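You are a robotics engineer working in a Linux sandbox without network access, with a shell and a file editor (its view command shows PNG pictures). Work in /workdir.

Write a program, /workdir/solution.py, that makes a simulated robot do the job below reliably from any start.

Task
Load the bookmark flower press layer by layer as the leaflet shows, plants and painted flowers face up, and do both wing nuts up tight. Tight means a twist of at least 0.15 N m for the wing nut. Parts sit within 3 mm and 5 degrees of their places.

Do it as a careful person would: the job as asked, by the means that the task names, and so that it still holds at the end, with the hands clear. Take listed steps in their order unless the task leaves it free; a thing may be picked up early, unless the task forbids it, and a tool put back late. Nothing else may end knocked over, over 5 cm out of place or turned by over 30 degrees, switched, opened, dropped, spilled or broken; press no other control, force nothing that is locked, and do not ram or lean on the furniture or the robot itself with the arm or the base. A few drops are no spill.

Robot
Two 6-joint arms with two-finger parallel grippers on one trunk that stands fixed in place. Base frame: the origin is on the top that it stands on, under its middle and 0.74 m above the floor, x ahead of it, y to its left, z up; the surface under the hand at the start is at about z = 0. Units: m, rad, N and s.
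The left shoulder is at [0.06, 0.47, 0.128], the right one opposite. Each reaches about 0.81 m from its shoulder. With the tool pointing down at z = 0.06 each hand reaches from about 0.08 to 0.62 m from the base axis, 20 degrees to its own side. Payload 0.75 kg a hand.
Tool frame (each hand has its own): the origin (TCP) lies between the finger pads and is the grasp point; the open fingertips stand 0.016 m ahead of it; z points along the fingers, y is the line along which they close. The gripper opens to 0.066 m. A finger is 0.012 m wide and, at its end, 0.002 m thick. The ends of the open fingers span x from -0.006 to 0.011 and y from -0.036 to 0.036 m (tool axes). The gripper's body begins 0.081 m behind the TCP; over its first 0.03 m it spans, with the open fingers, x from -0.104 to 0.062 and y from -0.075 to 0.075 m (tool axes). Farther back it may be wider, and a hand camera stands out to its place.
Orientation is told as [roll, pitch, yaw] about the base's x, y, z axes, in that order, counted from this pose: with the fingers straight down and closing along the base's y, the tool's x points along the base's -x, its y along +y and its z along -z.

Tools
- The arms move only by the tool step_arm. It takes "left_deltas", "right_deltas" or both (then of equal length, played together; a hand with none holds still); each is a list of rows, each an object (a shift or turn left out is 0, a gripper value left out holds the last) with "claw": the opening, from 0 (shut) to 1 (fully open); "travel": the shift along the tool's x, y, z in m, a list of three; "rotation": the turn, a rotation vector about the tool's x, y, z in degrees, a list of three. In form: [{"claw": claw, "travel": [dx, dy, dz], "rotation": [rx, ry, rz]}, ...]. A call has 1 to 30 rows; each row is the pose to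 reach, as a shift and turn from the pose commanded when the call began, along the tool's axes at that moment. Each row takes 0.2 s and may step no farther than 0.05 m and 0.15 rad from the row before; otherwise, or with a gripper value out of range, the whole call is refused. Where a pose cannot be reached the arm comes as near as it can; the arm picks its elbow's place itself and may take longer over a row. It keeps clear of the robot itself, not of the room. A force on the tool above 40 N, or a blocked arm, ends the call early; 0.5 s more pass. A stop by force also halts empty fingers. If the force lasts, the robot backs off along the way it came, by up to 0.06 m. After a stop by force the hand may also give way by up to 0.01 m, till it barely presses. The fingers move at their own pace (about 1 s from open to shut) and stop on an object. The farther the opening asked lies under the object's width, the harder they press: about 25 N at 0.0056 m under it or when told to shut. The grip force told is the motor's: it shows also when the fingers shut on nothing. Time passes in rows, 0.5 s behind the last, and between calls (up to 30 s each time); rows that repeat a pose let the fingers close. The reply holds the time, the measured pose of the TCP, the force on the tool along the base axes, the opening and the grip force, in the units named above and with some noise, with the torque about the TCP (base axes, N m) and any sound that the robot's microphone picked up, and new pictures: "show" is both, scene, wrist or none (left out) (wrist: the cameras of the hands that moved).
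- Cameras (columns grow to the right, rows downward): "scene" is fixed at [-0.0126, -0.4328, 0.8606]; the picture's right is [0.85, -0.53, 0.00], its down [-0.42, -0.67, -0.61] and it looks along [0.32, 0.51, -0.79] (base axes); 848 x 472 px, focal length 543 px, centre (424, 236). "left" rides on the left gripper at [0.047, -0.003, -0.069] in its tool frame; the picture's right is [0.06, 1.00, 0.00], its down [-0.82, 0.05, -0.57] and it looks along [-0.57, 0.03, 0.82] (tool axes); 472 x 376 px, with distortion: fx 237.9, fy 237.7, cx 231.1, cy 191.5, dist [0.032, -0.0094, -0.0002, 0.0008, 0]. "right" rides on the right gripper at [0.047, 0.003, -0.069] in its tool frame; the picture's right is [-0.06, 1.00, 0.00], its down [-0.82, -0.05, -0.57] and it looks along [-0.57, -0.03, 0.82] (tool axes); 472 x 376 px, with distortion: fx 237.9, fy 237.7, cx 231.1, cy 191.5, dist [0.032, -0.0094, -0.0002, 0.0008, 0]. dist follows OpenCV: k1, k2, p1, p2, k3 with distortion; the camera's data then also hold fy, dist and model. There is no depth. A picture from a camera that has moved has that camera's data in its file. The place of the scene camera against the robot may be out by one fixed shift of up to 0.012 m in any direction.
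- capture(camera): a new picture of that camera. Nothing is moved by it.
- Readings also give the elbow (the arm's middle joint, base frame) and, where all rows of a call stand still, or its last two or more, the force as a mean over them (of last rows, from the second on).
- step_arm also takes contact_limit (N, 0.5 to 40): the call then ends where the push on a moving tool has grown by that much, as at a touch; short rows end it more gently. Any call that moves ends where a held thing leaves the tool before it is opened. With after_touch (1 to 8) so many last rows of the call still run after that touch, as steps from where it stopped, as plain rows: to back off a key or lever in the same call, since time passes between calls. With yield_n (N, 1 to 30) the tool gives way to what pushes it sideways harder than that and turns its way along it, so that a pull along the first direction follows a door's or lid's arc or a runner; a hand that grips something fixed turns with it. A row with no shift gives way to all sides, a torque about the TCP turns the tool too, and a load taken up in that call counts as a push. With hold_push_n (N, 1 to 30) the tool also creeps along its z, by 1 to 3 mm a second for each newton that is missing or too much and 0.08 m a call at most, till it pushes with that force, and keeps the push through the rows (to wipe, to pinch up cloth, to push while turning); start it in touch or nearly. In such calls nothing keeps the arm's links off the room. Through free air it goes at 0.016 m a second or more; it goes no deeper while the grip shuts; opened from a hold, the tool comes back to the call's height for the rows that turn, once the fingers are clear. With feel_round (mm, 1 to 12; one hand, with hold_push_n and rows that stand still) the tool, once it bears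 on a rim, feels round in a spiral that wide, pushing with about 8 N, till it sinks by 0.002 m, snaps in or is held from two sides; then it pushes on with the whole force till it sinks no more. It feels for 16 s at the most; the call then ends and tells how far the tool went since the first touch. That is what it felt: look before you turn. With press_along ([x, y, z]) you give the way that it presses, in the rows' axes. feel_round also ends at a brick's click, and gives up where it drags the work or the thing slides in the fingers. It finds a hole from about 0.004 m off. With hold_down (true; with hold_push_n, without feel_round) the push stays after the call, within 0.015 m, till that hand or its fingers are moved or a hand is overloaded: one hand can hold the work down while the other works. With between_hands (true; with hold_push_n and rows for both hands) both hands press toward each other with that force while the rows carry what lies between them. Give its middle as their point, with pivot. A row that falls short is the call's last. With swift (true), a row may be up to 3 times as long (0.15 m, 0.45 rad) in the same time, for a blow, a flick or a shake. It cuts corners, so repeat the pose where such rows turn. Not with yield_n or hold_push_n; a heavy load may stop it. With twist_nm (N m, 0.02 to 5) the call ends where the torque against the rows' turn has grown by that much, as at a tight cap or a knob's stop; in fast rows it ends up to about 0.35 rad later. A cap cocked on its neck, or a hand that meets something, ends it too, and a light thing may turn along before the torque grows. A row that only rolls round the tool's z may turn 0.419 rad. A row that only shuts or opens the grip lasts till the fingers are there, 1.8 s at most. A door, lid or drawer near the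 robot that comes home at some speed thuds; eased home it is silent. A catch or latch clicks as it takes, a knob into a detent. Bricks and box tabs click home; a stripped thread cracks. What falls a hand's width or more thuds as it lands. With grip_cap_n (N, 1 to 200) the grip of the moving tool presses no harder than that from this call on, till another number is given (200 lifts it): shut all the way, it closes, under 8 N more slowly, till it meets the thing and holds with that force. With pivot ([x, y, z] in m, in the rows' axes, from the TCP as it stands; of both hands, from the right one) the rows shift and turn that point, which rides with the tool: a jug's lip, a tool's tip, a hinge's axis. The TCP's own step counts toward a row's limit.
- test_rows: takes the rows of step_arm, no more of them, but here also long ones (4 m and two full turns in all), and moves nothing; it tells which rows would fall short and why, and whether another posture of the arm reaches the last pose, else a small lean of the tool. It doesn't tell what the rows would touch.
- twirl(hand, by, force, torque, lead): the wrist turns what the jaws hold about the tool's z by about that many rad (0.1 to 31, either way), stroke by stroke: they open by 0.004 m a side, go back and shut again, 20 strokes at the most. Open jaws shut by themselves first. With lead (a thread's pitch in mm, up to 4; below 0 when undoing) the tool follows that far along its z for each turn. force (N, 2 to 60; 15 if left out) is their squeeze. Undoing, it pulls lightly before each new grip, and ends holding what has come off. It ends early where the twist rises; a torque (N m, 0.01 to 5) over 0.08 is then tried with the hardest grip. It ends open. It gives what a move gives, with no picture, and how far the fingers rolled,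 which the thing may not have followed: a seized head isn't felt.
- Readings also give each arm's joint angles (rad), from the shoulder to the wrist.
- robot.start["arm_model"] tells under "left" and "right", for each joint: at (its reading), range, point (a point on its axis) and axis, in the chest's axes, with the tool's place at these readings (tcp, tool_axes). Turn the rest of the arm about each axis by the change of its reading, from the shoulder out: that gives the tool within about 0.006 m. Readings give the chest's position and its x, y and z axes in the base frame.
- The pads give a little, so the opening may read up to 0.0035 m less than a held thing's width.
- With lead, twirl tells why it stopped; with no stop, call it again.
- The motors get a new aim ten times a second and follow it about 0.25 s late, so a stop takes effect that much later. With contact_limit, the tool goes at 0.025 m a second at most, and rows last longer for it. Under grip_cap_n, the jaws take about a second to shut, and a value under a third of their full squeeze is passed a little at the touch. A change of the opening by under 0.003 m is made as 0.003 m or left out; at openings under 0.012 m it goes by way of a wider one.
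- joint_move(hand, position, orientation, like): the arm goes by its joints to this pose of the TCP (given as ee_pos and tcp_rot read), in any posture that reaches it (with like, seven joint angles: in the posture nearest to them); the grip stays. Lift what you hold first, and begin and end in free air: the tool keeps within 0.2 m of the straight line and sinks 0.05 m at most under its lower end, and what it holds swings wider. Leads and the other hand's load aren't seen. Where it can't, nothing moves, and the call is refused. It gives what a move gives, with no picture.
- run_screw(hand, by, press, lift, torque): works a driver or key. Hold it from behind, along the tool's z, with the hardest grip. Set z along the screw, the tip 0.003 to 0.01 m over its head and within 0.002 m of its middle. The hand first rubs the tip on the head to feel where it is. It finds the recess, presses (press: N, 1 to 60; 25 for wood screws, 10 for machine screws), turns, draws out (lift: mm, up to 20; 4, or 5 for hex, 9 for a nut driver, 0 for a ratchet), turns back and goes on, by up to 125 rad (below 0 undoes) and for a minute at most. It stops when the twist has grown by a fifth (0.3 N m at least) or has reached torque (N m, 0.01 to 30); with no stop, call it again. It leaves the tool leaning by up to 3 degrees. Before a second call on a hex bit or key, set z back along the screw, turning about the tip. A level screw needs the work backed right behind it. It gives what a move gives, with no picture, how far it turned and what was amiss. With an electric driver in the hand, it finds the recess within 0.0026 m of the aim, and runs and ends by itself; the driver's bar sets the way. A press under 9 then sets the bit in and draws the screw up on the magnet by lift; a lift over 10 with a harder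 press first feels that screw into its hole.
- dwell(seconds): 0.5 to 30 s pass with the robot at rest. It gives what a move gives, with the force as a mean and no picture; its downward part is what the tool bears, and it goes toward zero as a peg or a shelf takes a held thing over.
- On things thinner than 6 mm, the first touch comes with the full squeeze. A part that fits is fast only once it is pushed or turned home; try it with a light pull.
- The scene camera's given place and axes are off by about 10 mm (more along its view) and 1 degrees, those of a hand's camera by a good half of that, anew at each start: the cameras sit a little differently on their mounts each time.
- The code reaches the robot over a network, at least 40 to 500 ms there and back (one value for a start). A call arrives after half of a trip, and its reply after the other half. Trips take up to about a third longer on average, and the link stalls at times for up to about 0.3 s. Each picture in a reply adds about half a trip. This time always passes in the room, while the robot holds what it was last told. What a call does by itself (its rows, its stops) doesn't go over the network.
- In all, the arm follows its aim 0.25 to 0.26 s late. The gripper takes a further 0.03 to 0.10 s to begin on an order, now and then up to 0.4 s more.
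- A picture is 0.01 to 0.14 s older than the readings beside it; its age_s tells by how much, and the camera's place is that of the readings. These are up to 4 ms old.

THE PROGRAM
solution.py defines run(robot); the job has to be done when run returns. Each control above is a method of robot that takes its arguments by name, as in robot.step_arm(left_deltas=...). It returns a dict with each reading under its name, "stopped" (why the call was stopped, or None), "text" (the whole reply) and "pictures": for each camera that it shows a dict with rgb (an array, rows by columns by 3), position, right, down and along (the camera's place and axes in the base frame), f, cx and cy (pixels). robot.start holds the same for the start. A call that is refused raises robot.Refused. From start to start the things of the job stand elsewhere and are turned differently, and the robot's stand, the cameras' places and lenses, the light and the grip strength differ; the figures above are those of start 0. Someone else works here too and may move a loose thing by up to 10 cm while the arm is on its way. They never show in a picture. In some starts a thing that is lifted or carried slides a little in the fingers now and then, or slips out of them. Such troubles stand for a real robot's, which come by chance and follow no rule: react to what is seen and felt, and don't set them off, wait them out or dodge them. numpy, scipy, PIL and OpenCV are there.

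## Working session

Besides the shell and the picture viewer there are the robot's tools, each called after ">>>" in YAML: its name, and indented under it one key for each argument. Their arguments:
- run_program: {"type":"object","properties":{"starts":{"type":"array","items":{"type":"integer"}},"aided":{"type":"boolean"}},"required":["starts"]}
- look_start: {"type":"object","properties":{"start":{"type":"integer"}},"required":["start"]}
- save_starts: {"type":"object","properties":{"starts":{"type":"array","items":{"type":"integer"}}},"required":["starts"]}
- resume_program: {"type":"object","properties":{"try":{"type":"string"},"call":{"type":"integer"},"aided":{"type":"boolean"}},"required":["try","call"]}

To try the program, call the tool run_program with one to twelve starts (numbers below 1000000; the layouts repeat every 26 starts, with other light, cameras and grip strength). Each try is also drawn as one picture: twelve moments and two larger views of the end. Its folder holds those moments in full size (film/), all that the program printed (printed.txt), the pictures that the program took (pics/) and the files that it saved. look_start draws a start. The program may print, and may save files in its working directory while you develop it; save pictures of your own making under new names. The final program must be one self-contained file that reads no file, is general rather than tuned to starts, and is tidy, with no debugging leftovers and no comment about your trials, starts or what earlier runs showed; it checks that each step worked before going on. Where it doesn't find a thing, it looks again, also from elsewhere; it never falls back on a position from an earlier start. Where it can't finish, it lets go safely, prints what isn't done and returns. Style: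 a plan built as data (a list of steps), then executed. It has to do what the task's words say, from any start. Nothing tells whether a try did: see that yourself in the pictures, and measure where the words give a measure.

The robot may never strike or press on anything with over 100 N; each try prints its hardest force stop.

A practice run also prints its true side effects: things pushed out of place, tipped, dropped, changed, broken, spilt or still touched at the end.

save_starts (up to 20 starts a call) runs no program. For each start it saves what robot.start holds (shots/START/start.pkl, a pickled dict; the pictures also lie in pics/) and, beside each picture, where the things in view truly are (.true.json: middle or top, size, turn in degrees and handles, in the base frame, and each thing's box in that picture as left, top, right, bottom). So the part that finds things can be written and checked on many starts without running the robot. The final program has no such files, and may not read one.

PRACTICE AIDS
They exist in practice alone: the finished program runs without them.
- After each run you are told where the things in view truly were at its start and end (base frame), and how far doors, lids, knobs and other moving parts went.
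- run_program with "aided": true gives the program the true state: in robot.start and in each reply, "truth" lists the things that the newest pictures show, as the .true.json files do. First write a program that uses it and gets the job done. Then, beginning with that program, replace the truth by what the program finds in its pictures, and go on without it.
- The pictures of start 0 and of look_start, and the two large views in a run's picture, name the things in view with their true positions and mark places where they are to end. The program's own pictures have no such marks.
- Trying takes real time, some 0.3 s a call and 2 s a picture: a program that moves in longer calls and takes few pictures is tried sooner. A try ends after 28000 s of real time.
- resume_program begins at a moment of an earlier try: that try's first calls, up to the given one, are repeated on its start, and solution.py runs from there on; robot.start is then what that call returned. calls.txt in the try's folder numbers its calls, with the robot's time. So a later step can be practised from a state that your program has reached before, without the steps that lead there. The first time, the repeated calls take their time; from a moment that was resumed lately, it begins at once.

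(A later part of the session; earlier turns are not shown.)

```bash
cd /workdir; cat src/c_grid.py src/d_edges.py; cat dev.py v.py
```

```text
# ---------------------------------------------------------------- the mat's grid as a ruler

MAT_TOP = 0.008
MAT_HALF = np.array([0.16, 0.39])
GRID = 0.0497
GRID_LINES = (1e-3 * np.array([-148.36, -98.83, -49.32, 0.22, 49.15, 98.74, 147.4]),
              1e-3 * np.array([-348.0, -299.03, -249.02, -198.92, -149.14, -99.19, -49.65, 0.35,
                               49.58, 99.13, 149.1, 198.87, 248.96, 298.27, 348.29]))


def nearest_line(axis, value):
    level = np.empty_like(value)
    for k, lines in enumerate(GRID_LINES):
        level[axis == k] = lines[np.abs(value[axis == k, None] - lines).argmin(1)]
    return level


class Grid:
    """The grid lines seen in one picture; they give the camera's pose over the mat."""

    def __init__(self, view):
        self.view = view
        self.focal = float(view.focal[0])
        points, across = line_points(view)
        shown = view.clear(points)
        points, across = points[shown], across[shown]
        self.rays = view.rays(points)
        self.planes = unit(np.cross(self.rays, view.rays(points + across[:, ::-1] * [1, -1])))

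    def spots(self, pose, chosen=slice(None)):
        rays = self.rays[chosen] @ pose[:3, :3].T
        return pose[:2, 3] + rays[:, :2] * (MAT_TOP - pose[2, 3]) / np.minimum(rays[:, 2:], -1e-3)

    def families(self, pose):
        """For each point the axis across its line, and how far the line is from running square to it."""
        skew = (self.planes @ pose[:3, :3].T)[:, [1, 0]]
        axis = np.abs(skew).argmin(1)
        return axis, skew[np.arange(len(axis)), axis]

    def errors(self, pose, chosen, axis, level):
        """Distances in pixels from the points to their lines."""
        planes = np.zeros((len(axis), 3))
        planes[np.arange(len(axis)), axis] = pose[2, 3] - MAT_TOP
        planes[:, 2] = level - pose[axis, 3]
        planes = planes @ pose[:3, :3]
        return self.focal * (planes * self.rays[chosen]).sum(1) / np.linalg.norm(planes[:, :2], axis=1)

    def match(self, pose, reach):
        axis, skew = self.families(pose)
        spots = self.spots(pose)
        value = spots[np.arange(len(axis)), axis]
        level = nearest_line(axis, value)
        error = self.errors(pose, slice(None), axis, level)
        near = np.linalg.norm(spots - pose[:2, 3], axis=1) < 3.2 * pose[2, 3]
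        chosen = near & (np.abs(skew) < 0.1) & (np.abs(error) < reach) & (np.abs(value - level) < 0.012)
        return chosen, axis[chosen], level[chosen]

    def rough(self, guess):
        """Turns the guess till the lines run square, then slides it till they fall on the grid."""
        def lean(pose, change):
            return nudged(pose, np.r_[0, 0, 0, change])

        pose, _ = robust_fit(lambda p: self.families(p)[1] / 0.05, guess, lean, POSE_STEPS[3:],
                             [2, 2, 1, 1, 0.5, 0.5, 0.3], lambda p: difference(p, guess)[3:] / 0.05)
        axis, skew = self.families(pose)
        height = pose[2, 3] - MAT_TOP
        reach = (self.spots(pose) - pose[:2, 3]) / height
        good = (np.abs(skew) < 0.04) & (np.linalg.norm(reach, axis=1) < 2.0)
        heights = height + np.linspace(-0.025, 0.025, 101)
        waves = np.array([np.exp(2j * np.pi / GRID * np.outer(heights, reach[good & (axis == k), k])).sum(1)
                          for k in (0, 1)])
        best = (np.abs(waves).sum(0) * (1 - 30 * (heights - height) ** 2)).argmax()
        place = -np.angle(waves[:, best]) * GRID / (2 * np.pi)
        place = guess[:2, 3] + wrap(place - guess[:2, 3], GRID)
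        return frame(pose[:3, :3], (*place, MAT_TOP + heights[best]))

    def refine(self, pose, guess, spread):
        """The pose that fits best, its covariance and the number of points that bear it out."""
        cover = np.diag(spread ** 2)
        for reach in (8.0, 4.0, 2.0, 1.0):
            chosen, axis, level = self.match(pose, reach)
            pose, cover = robust_fit(lambda p: self.errors(p, chosen, axis, level) / 2.0, pose, nudged, POSE_STEPS,
                                     [reach / 6] * 2, lambda p: difference(p, guess) / spread)
        return pose, cover, int(self.match(pose, 0.7)[0].sum())

    def locate(self, guess, spread):
        if len(self.rays) < 60:
            return guess, np.diag(spread ** 2), 0
        fits = [self.refine(first, guess, spread) for first in (guess, self.rough(guess))]
        return max(fits, key=lambda fit: fit[2] * np.exp(-0.003 * np.sum((difference(fit[0], guess) / spread) ** 2)))

    def first_fix(self, told):
        """The camera's pose over the mat from a rough pose over the table; the mat's rim tells which lines show."""
        if len(self.rays) < 200:
            return None
        level = (self.planes @ told[:3, :3].T)
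        heading = np.angle(np.exp(4j * np.arctan2(level[:, 1], level[:, 0])).sum()) / 4
        square = flat_frame(0, 0, 0, -heading) @ told
        pose = self.rough(shifted(square, np.r_[-np.median(self.spots(square), 0), 0]))
        view = self.view
        pixels = np.stack(np.meshgrid(np.arange(4, view.width, 5), np.arange(4, view.height, 5)), -1).reshape(-1, 2)
        pixels = pixels[view.clear(pixels)]
        view.pose = pose
        spots = view.on_level(pixels, MAT_TOP)[:, :2]
        colours = sample(view.rgb, pixels)
        near = np.linalg.norm(spots - pose[:2, 3], axis=1) < 0.6
        mat, table = spots[near & is_mat(colours)], spots[near & is_table(colours)]
        shifts = GRID * np.array(list(itertools.product(range(-5, 6), range(-9, 10))))
        scores = np.array([(np.abs(mat + shift) < MAT_HALF).all(1).sum()
                           - (np.abs(table + shift) < MAT_HALF).all(1).sum() for shift in shifts])
        best, second = np.argsort(-scores)[:2]
        if scores[best] - scores[second] < 20:
            return None
        pose = shifted(pose, np.r_[shifts[best], 0])
        pose, _, count = self.refine(pose, pose, np.array([0.01] * 3 + [0.03] * 3))
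        return pose if count > 200 else None


# ---------------------------------------------------------------- fitting outlines

def normals_in(view, pose, points, along, outward):
    """Pixels of outline points (pose: the thing in the camera's frame) and the outward normals there."""
    pixels = view.pixels(apply(pose, points))
    tangent = unit(view.pixels(apply(pose, points + 1e-4 * along)) - pixels)
    normals = tangent[:, ::-1] * [1, -1]
    side = ((view.pixels(apply(pose, points + 1e-4 * outward)) - pixels) * normals).sum(1)
    return pixels, normals * np.where(side < 0, -1, 1)[:, None]


def find_edges(image, pixels, normals, reach, inner=None, outer=None):
    """The sharpest edge along each normal, and its steepness.

    In a grey image only rises count. inner(colours) and outer(colours) weigh an edge by what lies next to it.
    """
    offsets = np.arange(-reach - 3.0, reach + 3.01, 0.5)
    profile = sample(image, pixels[:, None] + offsets[None, :, None] * normals[:, None])
    rise = 2 * ndimage.gaussian_filter1d(profile, 1.2, axis=1, order=1)
    if image.ndim == 3:
        rise = np.linalg.norm(rise, axis=2) / np.sqrt(3)
    peaks = (rise[:, 5:-5] >= rise[:, 4:-6]) & (rise[:, 5:-5] >= rise[:, 6:-4])
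    worth = peaks * rise[:, 5:-5] * (1 - 0.5 * (offsets[5:-5] / (reach + 1)) ** 2)
    if inner is not None:
        worth = worth * inner(profile[:, :-10])
    if outer is not None:
        worth = worth * outer(profile[:, 10:])
    rows, best = np.arange(len(worth)), worth.argmax(1) + 5
    before, peak, after = rise[rows, best - 1], rise[rows, best], rise[rows, best + 1]
    between = np.clip((after - before) / np.maximum(2 * (2 * peak - before - after), 1e-6), -0.5, 0.5)
    return pixels + (offsets[best] + 0.5 * between)[:, None] * normals, worth.max(1)


def finger_outline(gap, side):
    """The corners of one finger's outline as its camera sees it, in the tool's frame."""
    corners = np.array([[0.01395, 0.01558, -0.014], [0.0083, 0.001, 0.016], [0.0083, 0.0, 0.016],
                        [-0.0019, 0.0, 0.016], [-0.01593, 0.00393, -0.024]])
    corners[:, 1] = (corners[:, 1] + gap / 2) * side
    return corners


def finger_edges(gap, side):
    corners = finger_outline(gap, side)
    points, along, outward = [], [], []
    for start, count, out in ((0, 14, (1, 0, 0)), (2, 10, (0, -side, 0)), (3, 16, (0, -side, 0))):
        run = corners[start + 1] - corners[start]
        points.append(corners[start] + np.outer(np.linspace(0.15, 0.85, count), run))
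        along.append(np.tile(unit(run), (count, 1)))
        outward.append(np.tile(out, (count, 1)))
    return [np.vstack(part).astype(float) for part in (points, along, outward)]


def hide_fingers(view, mount, gap):
    for side in (-1, 1):
        corners = finger_outline(gap, side)
        top = corners[1] + np.outer(np.linspace(2.4, 0, 8), corners[0] - corners[1])
        bottom = corners[3] + np.outer(np.linspace(0, 2.4, 8), corners[4] - corners[3])
        pixels = view.pixels(apply(inverse(mount), np.vstack([top, corners[2], bottom])))
        view.hide(np.vstack([pixels, [view.centre + [side * 900, 900]]]))


def fit_mount(shots, told):
    """The camera's true frame in the tool's, from (view, finger gap) pairs; its covariance; the share that fits."""
    spread = np.array([0.008, 0.008, 0.012, 0.012, 0.012, 0.012])
    models = [(view, finger_edges(gap, side)) for view, gap in shots for side in (-1, 1)]

    def fitted(mount, found, width):
        def errors(pose):
            return np.concatenate([((view.pixels(apply(inverse(pose), model[0])) - spots) * normals).sum(1)[good]
                                   for (view, model), (spots, normals, good) in zip(models, found)])
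        mount, cover = robust_fit(errors, mount, nudged, POSE_STEPS, width, lambda p: difference(p, told) / spread)
        return mount, cover, errors(mount)

    found = []
    shifts = np.stack(np.meshgrid(np.arange(-70, 71, 2), np.arange(-70, 71, 2)), -1).reshape(-1, 1, 2)
    for view, model in models:
        pixels, normals = normals_in(view, inverse(told), *model)
        light = np.clip(cv2.GaussianBlur(view.rgb.max(2), (0, 0), 1.0), 45, 85)
        score = (sample(light, pixels + shifts + 3 * normals) - sample(light, pixels + shifts - 3 * normals)).sum(1)
        found.append((pixels + shifts[score.argmax()], normals, np.ones(len(pixels), bool)))
    mount, cover, error = fitted(told, found, [50, 20, 8, 4])
    for reach in (6, 4, 2, 2):
        found = []
        for view, model in models:
            pixels, normals = normals_in(view, inverse(mount), *model)
            light = view.rgb.max(2)
            spots, rise = find_edges(np.minimum(light, 95) if reach > 2 else light, pixels, normals, reach)
            found.append((spots, normals, (rise > 6) & view.inside(spots)))
        mount, cover, error = fitted(mount, found, [reach / 4] * 2)
    return mount, cover, float((np.abs(error) < 0.8).sum()) / (40 * len(models))


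def fit_outline(views, shape, guess, spread, reaches=(10, 6, 3, 2, 1.5), axes=None):
    """The pose of a shape, the share of its visible outline that fits, and the covariance.

    spread says how far the guess may be out, along and about the given axes (the mat's, if left out).
    """
    basis = np.kron(np.eye(2), np.eye(3) if axes is None else axes[:3, :3])
    pose, cover, error, shown = guess, np.diag(np.square(spread)), np.zeros(0), 0
    for reach in reaches:
        found = [shape.find(view, pose, reach) for view in views]
        weights = np.concatenate([part[3] for part in found])
        shown = len(weights)
        if np.count_nonzero(weights) < 10:
            return pose, 0.0, cover

        def errors(state):
            return weights * np.concatenate([((view.project(apply(state, points)) - spots) * normals).sum(1)
                                             for view, (points, spots, normals, _) in zip(views, found)])
        pose, cover = robust_fit(errors, pose, nudged, POSE_STEPS, [reach / 3, reach / 4],
                                 lambda p: difference(p, guess) @ basis / spread)
        error = errors(pose)[weights > 0] / np.sqrt(weights[weights > 0])
    return pose, float((np.abs(error) < 0.8).sum()) / max(shown, 30), cover


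def circle(count):
    """Unit vectors round the z axis, and the directions along the circle at them."""
    angle = np.linspace(0, 2 * np.pi, count, endpoint=False)
    ring = np.stack([np.cos(angle), np.sin(angle), 0 * angle], 1)
    return ring, np.cross([0, 0, 1.0], ring)


NO_EDGES = (np.zeros((0, 3)), np.zeros((0, 2)), np.zeros((0, 2)), np.zeros(0))


class Flat:
    """A flat part with holes. Its frame: the middle of the top face, x along it, z up."""

    half, height, holes = np.zeros(2), 0.0, np.zeros((1, 3))

    def corners(self):
        return np.array([[x * self.half[0], y * self.half[1], z] for z in (0, -self.height)
                         for x, y in ((-1, -1), (1, -1), (1, 1), (-1, 1))])

    @property
    def box(self):
        return np.r_[-self.half, -self.height], np.r_[self.half, 0.0]

    def mouths(self):
        """Where the bolts go in."""
        return self.holes - [0, 0, self.height]

    def rim(self, eye, points, along, outward):
        """Edge points with their weights; a wall that shows too narrow to be told apart counts by its middle."""
        sight = eye - points
        depth = np.linalg.norm(np.cross(sight, along), axis=1) * np.linalg.norm(sight, axis=1)
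        wall = self.height * (sight * outward).sum(1) / depth
        narrow = (wall > 0) & (wall < 0.008)
        return points - np.outer(narrow, [0, 0, self.height / 2]), along, outward, np.where(wall < 0.001, 1.0, 0.4)

    def hide(self, view, pose, margin=3):
        corners = self.corners()
        points = apply(pose, (corners[:, None, None] + (corners[:, None] - corners[:, None, None])
                              * np.linspace(0, 1, 7)[:, None]).reshape(-1, 3))
        points = points[apply(inverse(view.pose), points)[:, 2] > 0.015]
        if len(points) > 2:
            view.hide(cv2.convexHull(view.project(points).astype(np.float32))[:, 0], margin)

    def find(self, view, pose, reach):
        """The outline points that show, where their edges are found, the normals, and weights (0: no edge)."""
        seen = inverse(view.pose) @ pose
        face = view.pixels(apply(seen, self.face()))
        points, along, outward, weight = self.edges(inverse(seen)[:3, 3])
        pixels, normals = normals_in(view, seen, points, along, outward)
        shown = view.clear(pixels + 2 * normals) & view.clear(pixels - 2 * normals)
        shown &= apply(seen, points)[:, 2] > 0.02
        if view.clear(face).sum() < 12 or shown.sum() < 12:
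            return NO_EDGES
        colour = np.median(sample(view.rgb, face[view.clear(face)]), 0)

        def like_top(colours):
            tint = np.linalg.norm(unit(colours + 10) - unit(colour + 10), axis=-1)
            shade = np.minimum(colours.sum(-1) / (colour.sum() + 1), 0.85) / 0.85
            return np.exp(-(tint / 0.12) ** 2) * shade ** 3

        spots, rise = find_edges(view.rgb, pixels[shown], normals[shown], reach, like_top)
        return points[shown], spots, normals[shown], weight[shown] * np.clip(rise / 12, 0, 1) * (rise > 3)


class Slab(Flat):
    """A board or a sheet."""

    def __init__(self, length, width, height, drilled=True):
        self.half = np.array([length, width]) / 2
        self.height = height
        self.holes = np.array([[-HOLE_SPAN / 2, 0, 0], [HOLE_SPAN / 2, 0, 0]])
        self.drilled = drilled

    def face(self):
        x, y = np.meshgrid(np.linspace(-0.92, 0.92, 60), np.linspace(-0.85, 0.85, 15))
        return np.stack([x.ravel() * self.half[0], y.ravel() * self.half[1], 0 * x.ravel()], 1)

    def edges(self, eye):
        """Outline points seen from eye: places, directions along and outward, and how sharply each is defined."""
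        parts = []
        for axis, count in ((0, 16), (1, 44)):
            for sign in (-1, 1):
                along, outward = np.eye(3)[1 - axis], sign * np.eye(3)[axis]
                points = np.outer(np.linspace(-1, 1, count) * (self.half[1 - axis] - 0.004), along)
                points += outward * self.half[axis]
                parts.append(self.rim(eye, points, np.tile(along, (count, 1)), np.tile(outward, (count, 1))))
        ring, along = circle(20)
        for hole in self.holes if self.drilled else ():
            parts.append((hole + HOLE_RADIUS * ring, along, -ring, np.ones(20)))
        return [np.concatenate(part) for part in zip(*parts)]


class Washer(Flat):
    half, height, bore = np.array([0.01, 0.01]), 0.002, 0.0035

    def __init__(self, drilled=True):
        self.drilled = drilled

    def face(self):
        return np.vstack([radius * circle(24)[0] for radius in (0.0055, 0.008)])

    def edges(self, eye):
        ring, along = circle(48)
        parts = [self.rim(eye, self.half[0] * ring, along, ring)]
        if self.drilled:
            parts.append((self.bore * ring[::2], along[::2], -ring[::2], np.ones(24)))
        return [np.concatenate(part) for part in zip(*parts)]


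HOLE_SPAN = 0.166
HOLE_RADIUS = 0.0038
STRIP = Slab(0.19, 0.054, 0.004)
BOARD = Slab(0.2, 0.058, 0.012)
BASE = Slab(0.2, 0.058, 0.014, drilled=False)
WASHER = Washer()
THREADED_BOARD = Slab(0.2, 0.058, 0.012, drilled=False)
THREADED_WASHER = Washer(drilled=False)
BASE_TOP = MAT_TOP + BASE.height
BOLT_TOP = 0.068


def greyness(rgb):
    return np.exp(-((rgb.max(-1) - rgb.min(-1)) / (rgb.max(-1) + 10) / 0.2) ** 2)


class Bolts:
    """The bright upper parts of both bolts, in the frame of the base; a bolt with a washer is told by the washer."""

    RADIUS, TIP_RADIUS, CHAMFER, BRIGHT_FROM = 0.003, 0.0021, 0.0009, 0.044

    def __init__(self, stack_top, washers=()):
        self.washers = {end: [end * HOLE_SPAN / 2, 0, stack_top + WASHER.height - BASE_TOP] for end in washers}
        self.heights = np.arange(BOLT_TOP - 0.0015, max(stack_top + 0.002, self.BRIGHT_FROM), -0.0012) - BASE_TOP
        self.tips = BASE.holes + [0, 0, BOLT_TOP - BASE_TOP]

    def shafts(self):
        return BASE.holes[:, None] + np.outer(self.heights, [0, 0, 1.0])

    def find(self, view, pose, reach):
        seen = inverse(view.pose) @ pose
        eye, parts = inverse(seen)[:3, 3], [NO_EDGES]
        ring, along = circle(24)
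        for place in self.washers.values():
            points, spots, normals, weights = THREADED_WASHER.find(view, pose @ frame(None, place), reach)
            parts.append((points + place, spots, normals, 0.5 * weights))
        for end, tip, shaft in zip((-1, 1), self.tips, self.shafts()):
            depth = apply(seen, tip)[2]
            if depth < 0.03 or end in self.washers:
                continue
            radius = view.focal[0] * self.RADIUS / depth
            side = unit(np.cross([0, 0, 1.0], eye - tip))
            outward = np.repeat([side, -side], len(shaft), 0)
            lines = [(np.vstack([shaft, shaft]) + self.RADIUS * outward, np.tile([0, 0, 1.0], (len(outward), 1)),
                      outward, view.rgb, greyness, min(reach, radius))]
            if radius > 3.5:
                away = ring @ (tip - eye) / (eye - tip)[2]
                far = away > 0.3 * away.max()
                crest = np.where(away[:, None] > 1, self.TIP_RADIUS * ring, self.RADIUS * ring - [0, 0, self.CHAMFER])
                lines.append((tip + crest[far], along[far], ring[far], view.rgb, greyness, min(reach, 0.5 * radius)))
                lines.append((tip + self.TIP_RADIUS * ring[~far], along[~far], ring[~far], -view.rgb.min(2), None,
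                              min(reach, 0.3 * radius)))
            for points, run, out, image, inner, span in lines:
                pixels, normals = normals_in(view, seen, points, run, out)
                shown = view.clear(pixels + 2 * normals) & view.clear(pixels - 2 * normals)
                if shown.any():
                    spots, rise = find_edges(image, pixels[shown], normals[shown], np.ceil(2 * span) / 2, inner)
                    parts.append((points[shown], spots, normals[shown], np.clip(rise / 12, 0, 1) * (rise > 3)))
        return [np.concatenate(part) for part in zip(*parts)]
import glob,pickle,json,os
for f in sorted(glob.glob('/workdir/src/[a-w]_*.py')): exec(compile(open(f).read(),f,'exec'))
np.set_printoptions(precision=4,suppress=True,linewidth=170)
def load(path):
    p=json.load(open(path[:-4]+'.json')); p['rgb']=cv2.imread(path)[...,::-1]; return View(p)
def bgr(v,k=1):
    im=np.ascontiguousarray(v.rgb[...,::-1]).astype(np.uint8)
    return cv2.resize(im,None,fx=k,fy=k,interpolation=cv2.INTER_CUBIC) if k!=1 else im
def dots(im,pts,col=(0,0,255),k=1,r=0):
    for p in np.reshape(pts,(-1,2)):
        if np.abs(p).max()<5000: cv2.circle(im,tuple(np.round((p+.5)*k-.5).astype(int)),r,col,-1)
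    return im
def montage(ims,n,path='/workdir/tmp/a.png'):
    ims=list(ims)
    while len(ims)%n: ims.append(ims[0]*0)
    cv2.imwrite(path,np.vstack([np.hstack(ims[i:i+n]) for i in range(0,len(ims),n)]))
def rectify(v,z,x0,x1,y0,y1,res):
    X,Y=np.meshgrid(np.arange(x1,x0,-res),np.arange(y1,y0,-res),indexing='ij')
    px=v.project(np.stack([X,Y,X*0+z],-1)).astype(np.float32)
    return cv2.remap(bgr(v),px[...,0],px[...,1],cv2.INTER_CUBIC)
SPREAD=np.array([.02,.02,.02,.08,.08,.08])
def tool(r,h): return frame(Rotation.from_euler('xyz',r[h+'_tcp_rot']).as_matrix()@TOOL_DOWN,r[h+'_ee_pos'])
MATY={0:.035,20:.035,14:.085,19:.085,22:.085}
def matpose(s): return flat_frame(.375,MATY.get(s%26,-.015),0,0)
NOM=[(STRIP,flat_frame(x,y,.021,np.pi/2)) for x in(-.1,-.005,.09) for y in(-.255,.255)]+[(BASE,flat_frame(-.015,0,.022,np.pi/2)),(BOARD,flat_frame(.095,0,.02,np.pi/2))]
DEBUG['offline']=True
def vload(run,n):
    s=pickle.load(open(f'{run}/views/{n:03d}.pkl','rb')); v=View.__new__(View); v.__dict__.update(s)
    v.rgb=v.rgb.astype(np.float32); v.hidden=np.unpackbits(v.hidden)[:v.height*v.width].reshape(v.height,v.width).copy(); return v
def lastrun(s=None): return sorted(glob.glob('/workdir/runs/*_start%s'%('*' if s is None else s)))[-1]
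def allviews():
    out=[]
    for s in pickle.load(open('/workdir/tmp/V.pkl','rb')):
        v=View.__new__(View); v.__dict__.update(s); v.rgb=v.rgb.astype(np.float32); out.append(v)
    return out
def show(run,ns,k=1.3,n=3):
    ims=[]
    for i in ns:
        im=bgr(vload(run,i),k); cv2.putText(im,str(i),(5,20),0,.7,(0,0,255),2); ims.append(im)
    montage(ims,n)
def crop(v,p,k=4,size=400,poses=(),label=None):
    M=np.array([[k,0,size/2-k*p[0]],[0,k,size/2-k*p[1]]])
    im=cv2.warpAffine(bgr(v),M,(size,size),flags=cv2.INTER_CUBIC)
    for pose,col in zip(poses,((0,0,255),(0,255,0),(255,0,255))):
        for _,px in NUT.outlines(v,pose):
            cv2.polylines(im,[np.round((px*k+M[:,2])*16).astype(np.int32)],True,col,1,cv2.LINE_AA,4)
    if label is not None: cv2.putText(im,str(label),(5,20),0,.7,(0,0,255),2)
    return im
def tips(run,ns,k=3,size=480,n=4,z=.012):
    run=glob.glob('/workdir/runs/'+run+'*')[0]
    montage([crop(v,v.project(apply(v.tool,[0,0,z])),k,size,label=i) for i in ns for v in [vload(run,i)]],n)
import sys
from dev import *
run=glob.glob('/workdir/runs/'+sys.argv[1]+'*')[0]; ns=[int(a) for a in sys.argv[2:]]
show(run,ns,1.3 if len(ns)>4 else 1.8,3 if len(ns)>4 else min(2,len(ns)))
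```

```bash
cd /workdir; grep -h -E "dipped|started" runs/*/trace.txt -H | cut -c1-200; echo; grep -n "STEP\|STATE" runs/019_start9/trace.txt; ls runs/019_start9 | head -30; head -5 runs/019_start9/calls.txt
```

```text
runs/012_start3/trace.txt:c273 t572 dipped [-1.  -0.6 -1. ] axis [ 27.5  10.8 999.6] lag [-1.2  3.9 -0.8 -1.9 -3.8  2.5] q6 -1.900 gap 32.2 [-0.1 -0.4  9.1]
runs/014_start3/trace.txt:c278 t581 dipped [ 1.4  0.1 18.9] axis [-2.  -2.4] lag [-1.6  2.2 -5.6  1.4 -0.6  0.8] roll -2.598 gap 32.2 [-0.6 -0.2  8.8] twist -0.03
runs/017_start3/trace.txt:c273 t0 dipped [ 0.1  0.2 -1.8] [  9.4 -12.7] [-7.8 -8.8  3.6]
runs/017_start3/trace.txt:c274 t577 started [ 1.3  0.8 -3. ] [18.  -5.2] [-0.9 -0.2  4.9]
runs/017_start3/trace.txt:c458 t0 dipped [-0.  -0.1 -1.4] [ 8.2 -1.7] [-7.7 10.3  1. ]
runs/017_start3/trace.txt:c459 t1019 started [ 0.3  0.3 -2.4] [-8.3 -9.3] [-5.3  7.8  1.5]
runs/018_start3/trace.txt:c457 t0 dipped [-0.2  0.4 -1.4] [ 4.4 -2.1] [0.1 0.7 2.8]
runs/018_start3/trace.txt:c458 t1024 started [-0.1  0.5 -2.6] [-2.6 -5. ] [0.8 0.  4.6]
runs/019_start19/trace.txt:c333 t0 dipped [ 0.1 -0.3 -1.5] [6.2 7. ] [1.2 0.5 5.3]
runs/019_start19/trace.txt:c334 t663 started [-0.2 -0.5 -3.3] [ 15.2 -16.5] [-3.1 -6.5 -0.6]
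runs/019_start19/trace.txt:c646 t0 dipped [-7.  -7.3 -2.4] [63.8 12.4] [-7.   5.5  0.5]
runs/019_start19/trace.txt:c647 t1318 started [-6.5 -8.  -3.2] [75.6 29.4] [ 2.4 -1.8  2.2]
runs/019_start9/trace.txt:c298 t0 dipped [ 0.8  1.5 -1.6] [ 17.3 -32.2] [1.2 1.6 9.2]
runs/019_start9/trace.txt:c299 t507 started [ 1.5  2.3 -2.3] [31.3 -1.4] [-6.5 -8.8  1.9]
runs/019_start9/trace.txt:c521 t0 dipped [ 0.1  1.2 -1.7] [  3.8 -65.4] [ 0.6 -1.9  3.7]
runs/019_start9/trace.txt:c522 t986 started [ 0.2  0.2 -2.8] [  3.9 -10.7] [ 2.9 -2.5  4.6]

5:c4 t0 === STEP ('lay', 'card', 0)
40:c31 t60 STATE 1 saved at call 31
41:c31 t60 === STEP ('lay', 'pansy sheet', 0)
70:c56 t102 STATE 2 saved at call 56
71:c56 t102 === STEP ('lay', 'blotter', 0)
134:c99 t185 STATE 3 saved at call 99
135:c99 t185 === STEP ('lay', 'card', 0)
170:c128 t241 STATE 4 saved at call 128
171:c128 t241 === STEP ('lay', 'fern sheet', 0)
199:c157 t286 STATE 5 saved at call 157
200:c157 t286 === STEP ('lay', 'blotter', 0)
229:c181 t326 STATE 6 saved at call 181
230:c181 t326 === STEP ('lay', 'top board', 0)
258:c208 t362 STATE 7 saved at call 208
259:c208 t362 === STEP ('lay', 'washer', -1)
301:c249 t417 STATE 8 saved at call 249
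302:c249 t417 === STEP ('lay', 'washer', 1)
329:c270 t450 STATE 9 saved at call 270
330:c270 t450 === STEP ('fasten', 'wing nut', -1)
539:c471 t0 STATE 10 saved at call 471
540:c471 t0 === STEP ('fasten', 'wing nut', 1)
618:c556 t0 STATE 11 saved at call 556
619:c556 t0 === STEP ('fasten', 'wing nut', -1)
649:c585 t0 STATE 12 saved at call 585
calls.txt
film
film.png
joints.txt
pics
printed.txt
solution.py
state_1.pkl
state_10.pkl
state_11.pkl
state_12.pkl
state_2.pkl
state_3.pkl
state_4.pkl
state_5.pkl
state_6.pkl
state_7.pkl
state_8.pkl
state_9.pkl
trace.txt
views
1 1.2 s joint_move
2 1.3 s capture
3 6.1 s joint_move
4 6.3 s capture
5 11.0 s step_arm
```

```bash
cd /workdir; awk '/STEP \(.fasten/{f=1} f' runs/019_start9/trace.txt | grep -v " look \| settle " | cut -c1-220 | head -170
```

```text
c270 t450 === STEP ('fasten', 'wing nut', -1)
c271 t452 noted [('wing nut', [-165.0, 75.0, 11.0])]
c272 t456 noted [('wing nut', [-172.0, 64.0, 13.0])]
c273 t459 noted [('wing nut', [-172.0, 63.0, 0.0])]
c273 t459 nut [-171.7   63.3   -0.2] axis [-0. -0.  1.] wings [0.2 1.  0. ] 0.86
c275 t467 take nut right lean 0.0 moved [-0.   0.1  0.1  0.8  8.9  1.8] grip [0. 0. 9.] 0.1
c286 t480 gripped 0.0322 off [-0.8  0.7 -2.3  2.  10.9 -0.6]
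c287 t482 held [ 0.1  0.5 -0.3 -0.8 11.6 -4.6] 0.91
c289 t491 held [-0.1 -0.   0.2  0.  -7.3  2.8] 0.99
c289 t491 press [-15.7   0.9] 1.00 [-15.3   0.3] 90.06 1.00 [0.8 0.3 9.4]
c290 t493 held [ 0.1  0.  -0.3 -0.9 -4.3 -1.4] 0.97
c294 t0 held [ 0.   0.  -0.1  2.1 -3.4  0.2] 0.94
c298 t0 held [  0.   -0.1   1.   39.8  30.1 -28.4] 0.96
c298 t0 dipped [ 0.8  1.5 -1.6] [ 17.3 -32.2] [1.2 1.6 9.2]
c299 t507 held [ 0.1  0.1 -0.4 -8.9  3.8 -9.6] 0.97
c299 t507 started [ 1.5  2.3 -2.3] [31.3 -1.4] [-6.5 -8.8  1.9]
c302 t0 on bolt [-14.3 -80.7  65.6] -1 off 1 0.99 0.99
c303 t514 press [-14.6   2.6] 1.00 [-14.3   2. ] 90.68 0.94 [0.5 0.4 6. ]
c310 t523 gripped 0.0577 off [ 0.3  0.5 -0.4  9.7  3.4  6.9]
c312 t0 on bolt [-14.2 -80.7  65.6] -1 off -0 0.98 0.98
c313 t528 on bolt [-14.3 -80.8  65.4] -1 off -0 0.89 0.89
c317 t541 stroke roll 2.589 lag [  7.2 -22.1   1.4   4.8  -5.2   5. ] twist 0.05 gap 17.0 [-1.9 -3.  -4.7]
c319 t543    TRUTH wing nut [0.359, -0.096, 0.073] 125.0 0 
c319 t543    TRUTH wing nut [0.141, -0.143, 0.007] 48.0 90 
c319 t543    TRUTH press base [0.359, -0.013, 0.038] -90.0 0 
c320 t0 on bolt [-15.7 -81.2  64.8] -55 off -3 0.91 0.92
c321 t547 on bolt [-15.7 -81.3  64.7] 125 off -0 0.85 0.86
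c326 t561 stroke roll 2.590 lag [  3.2 -11.1   1.1   5.    1.7   4.4] twist 0.11 gap 17.0 [6.4 6.1 1.4]
c328 t564    TRUTH wing nut [0.36, -0.096, 0.073] -54.0 0 
c328 t564    TRUTH wing nut [0.141, -0.143, 0.007] 48.0 90 
c328 t564    TRUTH press base [0.359, -0.013, 0.038] -90.0 0 
c329 t0 on bolt [-15.7 -81.3  64.2] 125 off -2 0.95 0.95
c330 t568 on bolt [-15.6 -81.3  64.2] 126 off 0 0.88 0.88
c336 t583 stroke roll 2.584 lag [  7.3 -25.7   8.2   4.9  -7.9   6. ] twist 0.02 gap 18.1 [ 8.5  9.3 -0.9]
c338 t586    TRUTH wing nut [0.36, -0.096, 0.072] 127.0 0 
c338 t586    TRUTH wing nut [0.141, -0.143, 0.007] 48.0 90 
c338 t586    TRUTH press base [0.36, -0.013, 0.038] -90.0 0 
c339 t0 on bolt [-15.5 -81.2  63.5] 127 off -1 0.94 0.94
c340 t589 on bolt [-15.5 -81.1  63.7] 127 off -0 0.87 0.87
c343 t601 stroke roll 2.582 lag [  5.7 -11.    6.8   3.4  -9.5   7.7] twist 0.06 gap 18.1 [-0.4 -1.1  0.5]
c345 t604    TRUTH wing nut [0.36, -0.096, 0.072] -58.0 0 
c345 t604    TRUTH wing nut [0.141, -0.143, 0.007] 48.0 90 
c345 t604    TRUTH press base [0.36, -0.013, 0.038] -90.0 0 
c346 t0 on bolt [-15.1 -80.8  63.1] 122 off -6 0.91 0.91
c347 t608 on bolt [-15.1 -80.8  63.1] 122 off -0 0.85 0.84
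c351 t620 stroke roll 2.589 lag [ 11.5 -24.1   6.4   7.4   4.9   2.8] twist 0.03 gap 18.1 [10.6  9.5 -3.1]
c353 t623    TRUTH wing nut [0.353, -0.096, 0.071] 171.0 1 
c353 t623    TRUTH wing nut [0.141, -0.143, 0.007] 48.0 90 
c353 t623    TRUTH press base [0.356, -0.014, 0.038] -92.0 1 
c354 t0 on bolt [-22.3 -81.8  62.8] -117 off -64 0.07 0.24
c354 t0 TROUBLE the wing nut does not stand on its bolt
c354 t0    TRUTH corrugated card [0.356, -0.014, 0.025] -92.0 1 
c354 t0    TRUTH pansy sheet [0.357, -0.013, 0.029] -92.0 1 
c354 t0    TRUTH pink blotter [0.356, -0.013, 0.033] -92.0 1 
c354 t0    TRUTH corrugated card [0.356, -0.013, 0.037] -92.0 1 
c354 t0    TRUTH fern sheet [0.356, -0.013, 0.041] -91.0 1 
c354 t0    TRUTH pink blotter [0.356, -0.014, 0.045] -91.0 1 
c354 t0    TRUTH painted top board [0.356, -0.014, 0.053] -91.0 1 
c354 t0    TRUTH washer [0.358, 0.069, 0.059] -143.0 1 
c354 t0    TRUTH washer [0.353, -0.097, 0.06] -48.0 1 
c354 t0    TRUTH wing nut [0.353, -0.096, 0.071] 171.0 1 
c354 t0    TRUTH wing nut [0.141, -0.143, 0.007] 48.0 90 
c354 t0    TRUTH press base [0.356, -0.014, 0.038] -92.0 1 
c354 t0    TRUTH blue project board [0.375, -0.015, 0.008] -90.0 0 
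c354 t0    TRUTH leaflet [0.635, -0.015, 0.133] -90.0 0 
c363 t643 press [-22.9  -0.5] 0.95 [-22.9   0.5] 85.67 0.54 [0.8 0.6 9. ]
c365 t649 on bolt [-29.2 -82.4  63.1] 168 off -6 0.49 0.91
c367 t656 press [-23.   -1.6] 0.81 [-23.   -0.6] 85.62 0.98 [0.8 0.5 9.4]
c374 t665 gripped 0.0577 off [-0.1  0.  -0.9 -9.3  6.5 -9.5]
c376 t0 on bolt [-29.  -82.4  62.9] 168 off 0 0.98 0.98
c377 t670 on bolt [-29.  -82.5  62.8] 168 off -0 0.93 0.93
c381 t682 stroke roll 2.596 lag [  6.8 -22.7   1.2   6.7  -1.3   3.7] twist 0.03 gap 17.4 [ 4.2  3.  -4.1]
c383 t684    TRUTH wing nut [0.346, -0.098, 0.071] -57.0 0 
c383 t684    TRUTH wing nut [0.141, -0.143, 0.007] 48.0 90 
c383 t684    TRUTH press base [0.352, -0.015, 0.038] -94.0 0 
c384 t0 on bolt [-29.2 -82.7  62.3] 123 off -5 0.92 0.92
c385 t688 on bolt [-29.2 -82.8  62.1] 123 off -0 0.87 0.87
c389 t701 stroke roll 2.587 lag [  2.1 -16.    4.5   3.9  -4.7   3.6] twist 0.07 gap 16.6 [ 1.1  2.8 -2.4]
c391 t704    TRUTH wing nut [0.347, -0.098, 0.07] 123.0 0 
c391 t704    TRUTH wing nut [0.141, -0.143, 0.007] 48.0 90 
c391 t704    TRUTH press base [0.353, -0.015, 0.038] -94.0 0 
c392 t0 on bolt [-28.6 -83.   61.6] 123 off -6 0.94 0.93
c393 t707 on bolt [-28.6 -83.   61.6] 123 off -0 0.87 0.87
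c399 t722 stroke roll 2.586 lag [  1.8 -13.5   8.1   1.9  -0.9   7.6] twist 0.03 gap 17.8 [ 1.3  1.8 -2.4]
c401 t724    TRUTH wing nut [0.346, -0.098, 0.07] -54.0 0 
c401 t724    TRUTH wing nut [0.141, -0.143, 0.007] 48.0 90 
c401 t724    TRUTH press base [0.353, -0.015, 0.038] -94.0 0 
c402 t0 on bolt [-28.7 -83.3  61. ] 126 off -3 0.84 0.84
c403 t728 on bolt [-28.7 -83.2  61.2] 126 off -0 0.85 0.85
c408 t740 stroke roll 2.584 lag [  1.8 -16.4   7.    7.5   0.6   6.2] twist 0.07 gap 17.8 [ 8.6 11.6  1.1]
c410 t743    TRUTH wing nut [0.346, -0.098, 0.069] 125.0 0 
c410 t743    TRUTH wing nut [0.141, -0.143, 0.007] 48.0 90 
c410 t743    TRUTH press base [0.353, -0.015, 0.038] -94.0 0 
c411 t0 on bolt [-29.  -83.4  60.5] 125 off -5 0.91 0.91
c412 t746 on bolt [-28.9 -83.4  60.6] 125 off -0 0.86 0.86
c417 t767 stroke roll 2.585 lag [11.6 -6.2 -0.8  8.8 -7.5  9.7] twist 0.07 gap 18.5 [1.8 1.6 5. ]
c419 t770    TRUTH wing nut [0.347, -0.098, 0.069] -49.0 0 
c419 t770    TRUTH wing nut [0.141, -0.143, 0.007] 48.0 90 
c419 t770    TRUTH press base [0.353, -0.015, 0.038] -94.0 0 
c420 t0 on bolt [-28.5 -82.9  60. ] 131 off 2 0.91 0.91
c421 t773 on bolt [-28.4 -82.8  60.2] 131 off -0 0.88 0.88
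c426 t794 stroke roll 2.575 lag [ 11.3 -12.6   3.3   8.9 -11.6  13.7] twist 0.11 gap 18.9 [3.6 2.3 2.4]
c427 t795 NOTE step_arm stopped in row 1 (right hand): the held thing left the tool; the commanded pose is now the measured one ['stopped in row 1 (right hand): the held thing left the tool; the commanded pose is now the
c427 t795 TROUBLE the right arm stopped: stopped in row 1 (right hand): the held thing left the tool; the commanded pose is now the measured one
c427 t795    TRUTH corrugated card [0.353, -0.015, 0.025] -95.0 0 
c427 t795    TRUTH pansy sheet [0.354, -0.014, 0.029] -94.0 0 
c427 t795    TRUTH pink blotter [0.354, -0.014, 0.032] -94.0 0 
c427 t795    TRUTH corrugated card [0.354, -0.014, 0.036] -94.0 0 
c427 t795    TRUTH fern sheet [0.353, -0.014, 0.04] -94.0 0 
c427 t795    TRUTH pink blotter [0.354, -0.015, 0.044] -94.0 0 
c427 t795    TRUTH painted top board [0.354, -0.015, 0.052] -94.0 0 
c427 t795    TRUTH washer [0.36, 0.068, 0.059] -147.0 0 
c427 t795    TRUTH washer [0.347, -0.097, 0.058] -52.0 0 
c427 t795    TRUTH wing nut [0.347, -0.097, 0.068] 135.0 0 
c427 t795    TRUTH wing nut [0.141, -0.143, 0.007] 48.0 90 
c427 t795    TRUTH press base [0.353, -0.014, 0.037] -94.0 0 
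c427 t795    TRUTH blue project board [0.375, -0.015, 0.008] -90.0 0 
c427 t795    TRUTH leaflet [0.635, -0.015, 0.133] -90.0 0 
c435 t815 press [-21.   -0.5] 1.00 [-21.3   0.5] 85.71 0.96 [0.8 0.6 9.6]
c437 t820 on bolt [-28.5 -82.2  60.6] -45 off -34 0.28 0.93
c439 t828 press [-21.1  -1.4] 0.94 [-21.3  -0.2] 85.72 0.94 [0.8 0.5 9.4]
c448 t838 gripped 0.0577 off [-0.3 -0.1 -0.   5.9  0.2  2.3]
c450 t0 on bolt [-28.6 -82.1  59.8] -45 off 0 0.91 0.91
c451 t843 on bolt [-28.5 -82.2  59.6] -45 off 0 0.85 0.85
c455 t856 NOTE step_arm stopped in row 26 (right hand): the torque grew by the amount asked; the commanded pose is now the measured one ['stopped in row 26 (right hand): the torque grew by the amount asked; the commanded
c455 t856 spin the right arm stopped: stopped in row 26 (right hand): the torque grew by the amount asked; the commanded pose is now the measured one
c455 t856 stroke roll 0.034 lag [0. 0. 0. 0. 0. 0.] twist 0.05 gap 17.4 [-3.5 -3.5 -1.6]
c456 t857 wrench roll 0.048 lag [-0.4  0.2 -1.1  0.6  2.7 15.3] twist 0.21 gap 17.8 [5.5 5.8 4.4]
c457 t859 wrench roll 0.066 lag [-0.2  0.  -0.4 -1.  -0.  27.1] twist 0.34 gap 18.1 [-3.2 -5.6 -1.4]
c458 t860 wrench roll 0.092 lag [-0.8 -0.  -0.3 -0.1 -0.4 31.2] twist 0.36 gap 18.9 [-3.1 -4.5  0.8]
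c459 t862 wrench roll 0.111 lag [-0.7  0.6 -1.7 -1.3  2.3 42.7] twist 0.40 gap 19.6 [4.3 6.4 3.1]
c460 t863 wrench roll 0.128 lag [-2.2 -0.2  0.4  0.1 -1.3 54.8] twist 0.55 gap 20.0 [-2.2 -4.7 -0.8]
c461 t864 wrench roll 0.133 lag [-2.   0.  -0.  -0.8 -1.1 52.3] twist 0.53 gap 20.0 [1.7 0.7 2.2]
c463 t866    TRUTH wing nut [0.346, -0.098, 0.068] 95.0 0 
c463 t866    TRUTH wing nut [0.141, -0.143, 0.007] 48.0 90 
c463 t866    TRUTH press base [0.352, -0.015, 0.038] -94.0 0 
c464 t0 on bolt [-29.4 -82.9  59.6] -85 off 5 0.95 0.95
c471 t0 press [-21.8  -1. ] 0.96 [-21.8  -1. ] 85.61 0.00 [ 1.2  1.2 12. ]
c471 t0    TRUTH wing nut [0.346, -0.098, 0.069] 95.0 0 
c471 t0    TRUTH wing nut [0.141, -0.143, 0.007] 48.0 90 
c471 t0    TRUTH press base [0.352, -0.015, 0.038] -94.0 0 
c471 t0 STATE 10 saved at call 471
c471 t0 === STEP ('fasten', 'wing nut', 1)
c473 t881 noted []
c475 t889 noted [('wing nut', [-235.0, -124.0, 14.0])]
c476 t892 noted [('wing nut', [-240.0, -122.0, 6.0])]
c477 t895 noted [('wing nut', [-240.0, -122.0, 6.0])]
c477 t895 nut [-239.7 -122.5    6.5] axis [ 0.739 -0.673 -0.015] wings [0.673 0.739 0.002] 0.88
c478 t904 take nut right lean -38.0 moved [ 0.1 -0.3  0.1 -3.1 -3.6  1.4] grip [ 1.4 -0.  12. ] 0.14433663301022948
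c489 t917 gripped 0.0326 off [ 0.5 -0.9 -0.1  5.   8.9 -4.1]
c490 t919 held [-0.3 -0.3 -0.2 -1.9  2.3 -2.4] 0.93
c490 t919 set down (-0.11, 0.08) [ 0.  46.  52.4  0. ] 0.5561111609149652
c491 t927 held [ 0.9 -0.2  1.1 -0.4 -9.8 -0.9] 0.84
c500 t939 noted [('wing nut', [-109.0, 79.0, 8.0])]
c502 t947 noted [('wing nut', [-109.0, 78.0, 8.0])]
c503 t951 noted [('wing nut', [-107.0, 74.0, 2.0])]
c503 t951 nut [-109.2   78.3    7.4] axis [-0. -0.  1.] wings [0. 1. 0.] 0.73
c504 t956 take nut left lean 0.0 moved [ 0.2  0.3 -0.  -4.9 -6.6  1.5] grip [ 0. -0.  9.] 0.0
c513 t968 gripped 0.0322 off [-0.1 -1.5  0.2 -1.7 -4.1  1.4]
c514 t969 held [-0.6 -1.5 -1.2  8.9  6.4 -0.9] 0.96
c515 t974 held [-0.2 -0.1  0.7 -0.  -4.8 -0.9] 0.97
c515 t974 press [-22.3  -0.6] 1.00 [-22.8  -0.1] 85.73 1.00 [0.8 0.4 9.4]
c516 t976 held [-0.2 -0.   0.4 -1.   2.  -0.5] 1.00
c519 t0 held [ 0.2 -0.  -0.4  1.9 -3.4  0.6] 0.99
c521 t0 held [ -1.    0.    0.1   1.  -51.4   0.5] 0.99
c521 t0 dipped [ 0.1  1.2 -1.7] [  3.8 -65.4] [ 0.6 -1.9  3.7]
c522 t986 held [ 1.5  0.1 -1.6 -3.1 68.3 -5.3] 0.99
c522 t986 started [ 0.2  0.2 -2.8] [  3.9 -10.7] [ 2.9 -2.5  4.6]
c525 t0 on bolt [-16.5  82.7  65. ] -115 off 0 1.00 1.00
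c526 t993 press [-21.8  -0.7] 0.96 [-21.9  -0.7] 85.59 1.00 [ 0.9  1.1 10.2]
```

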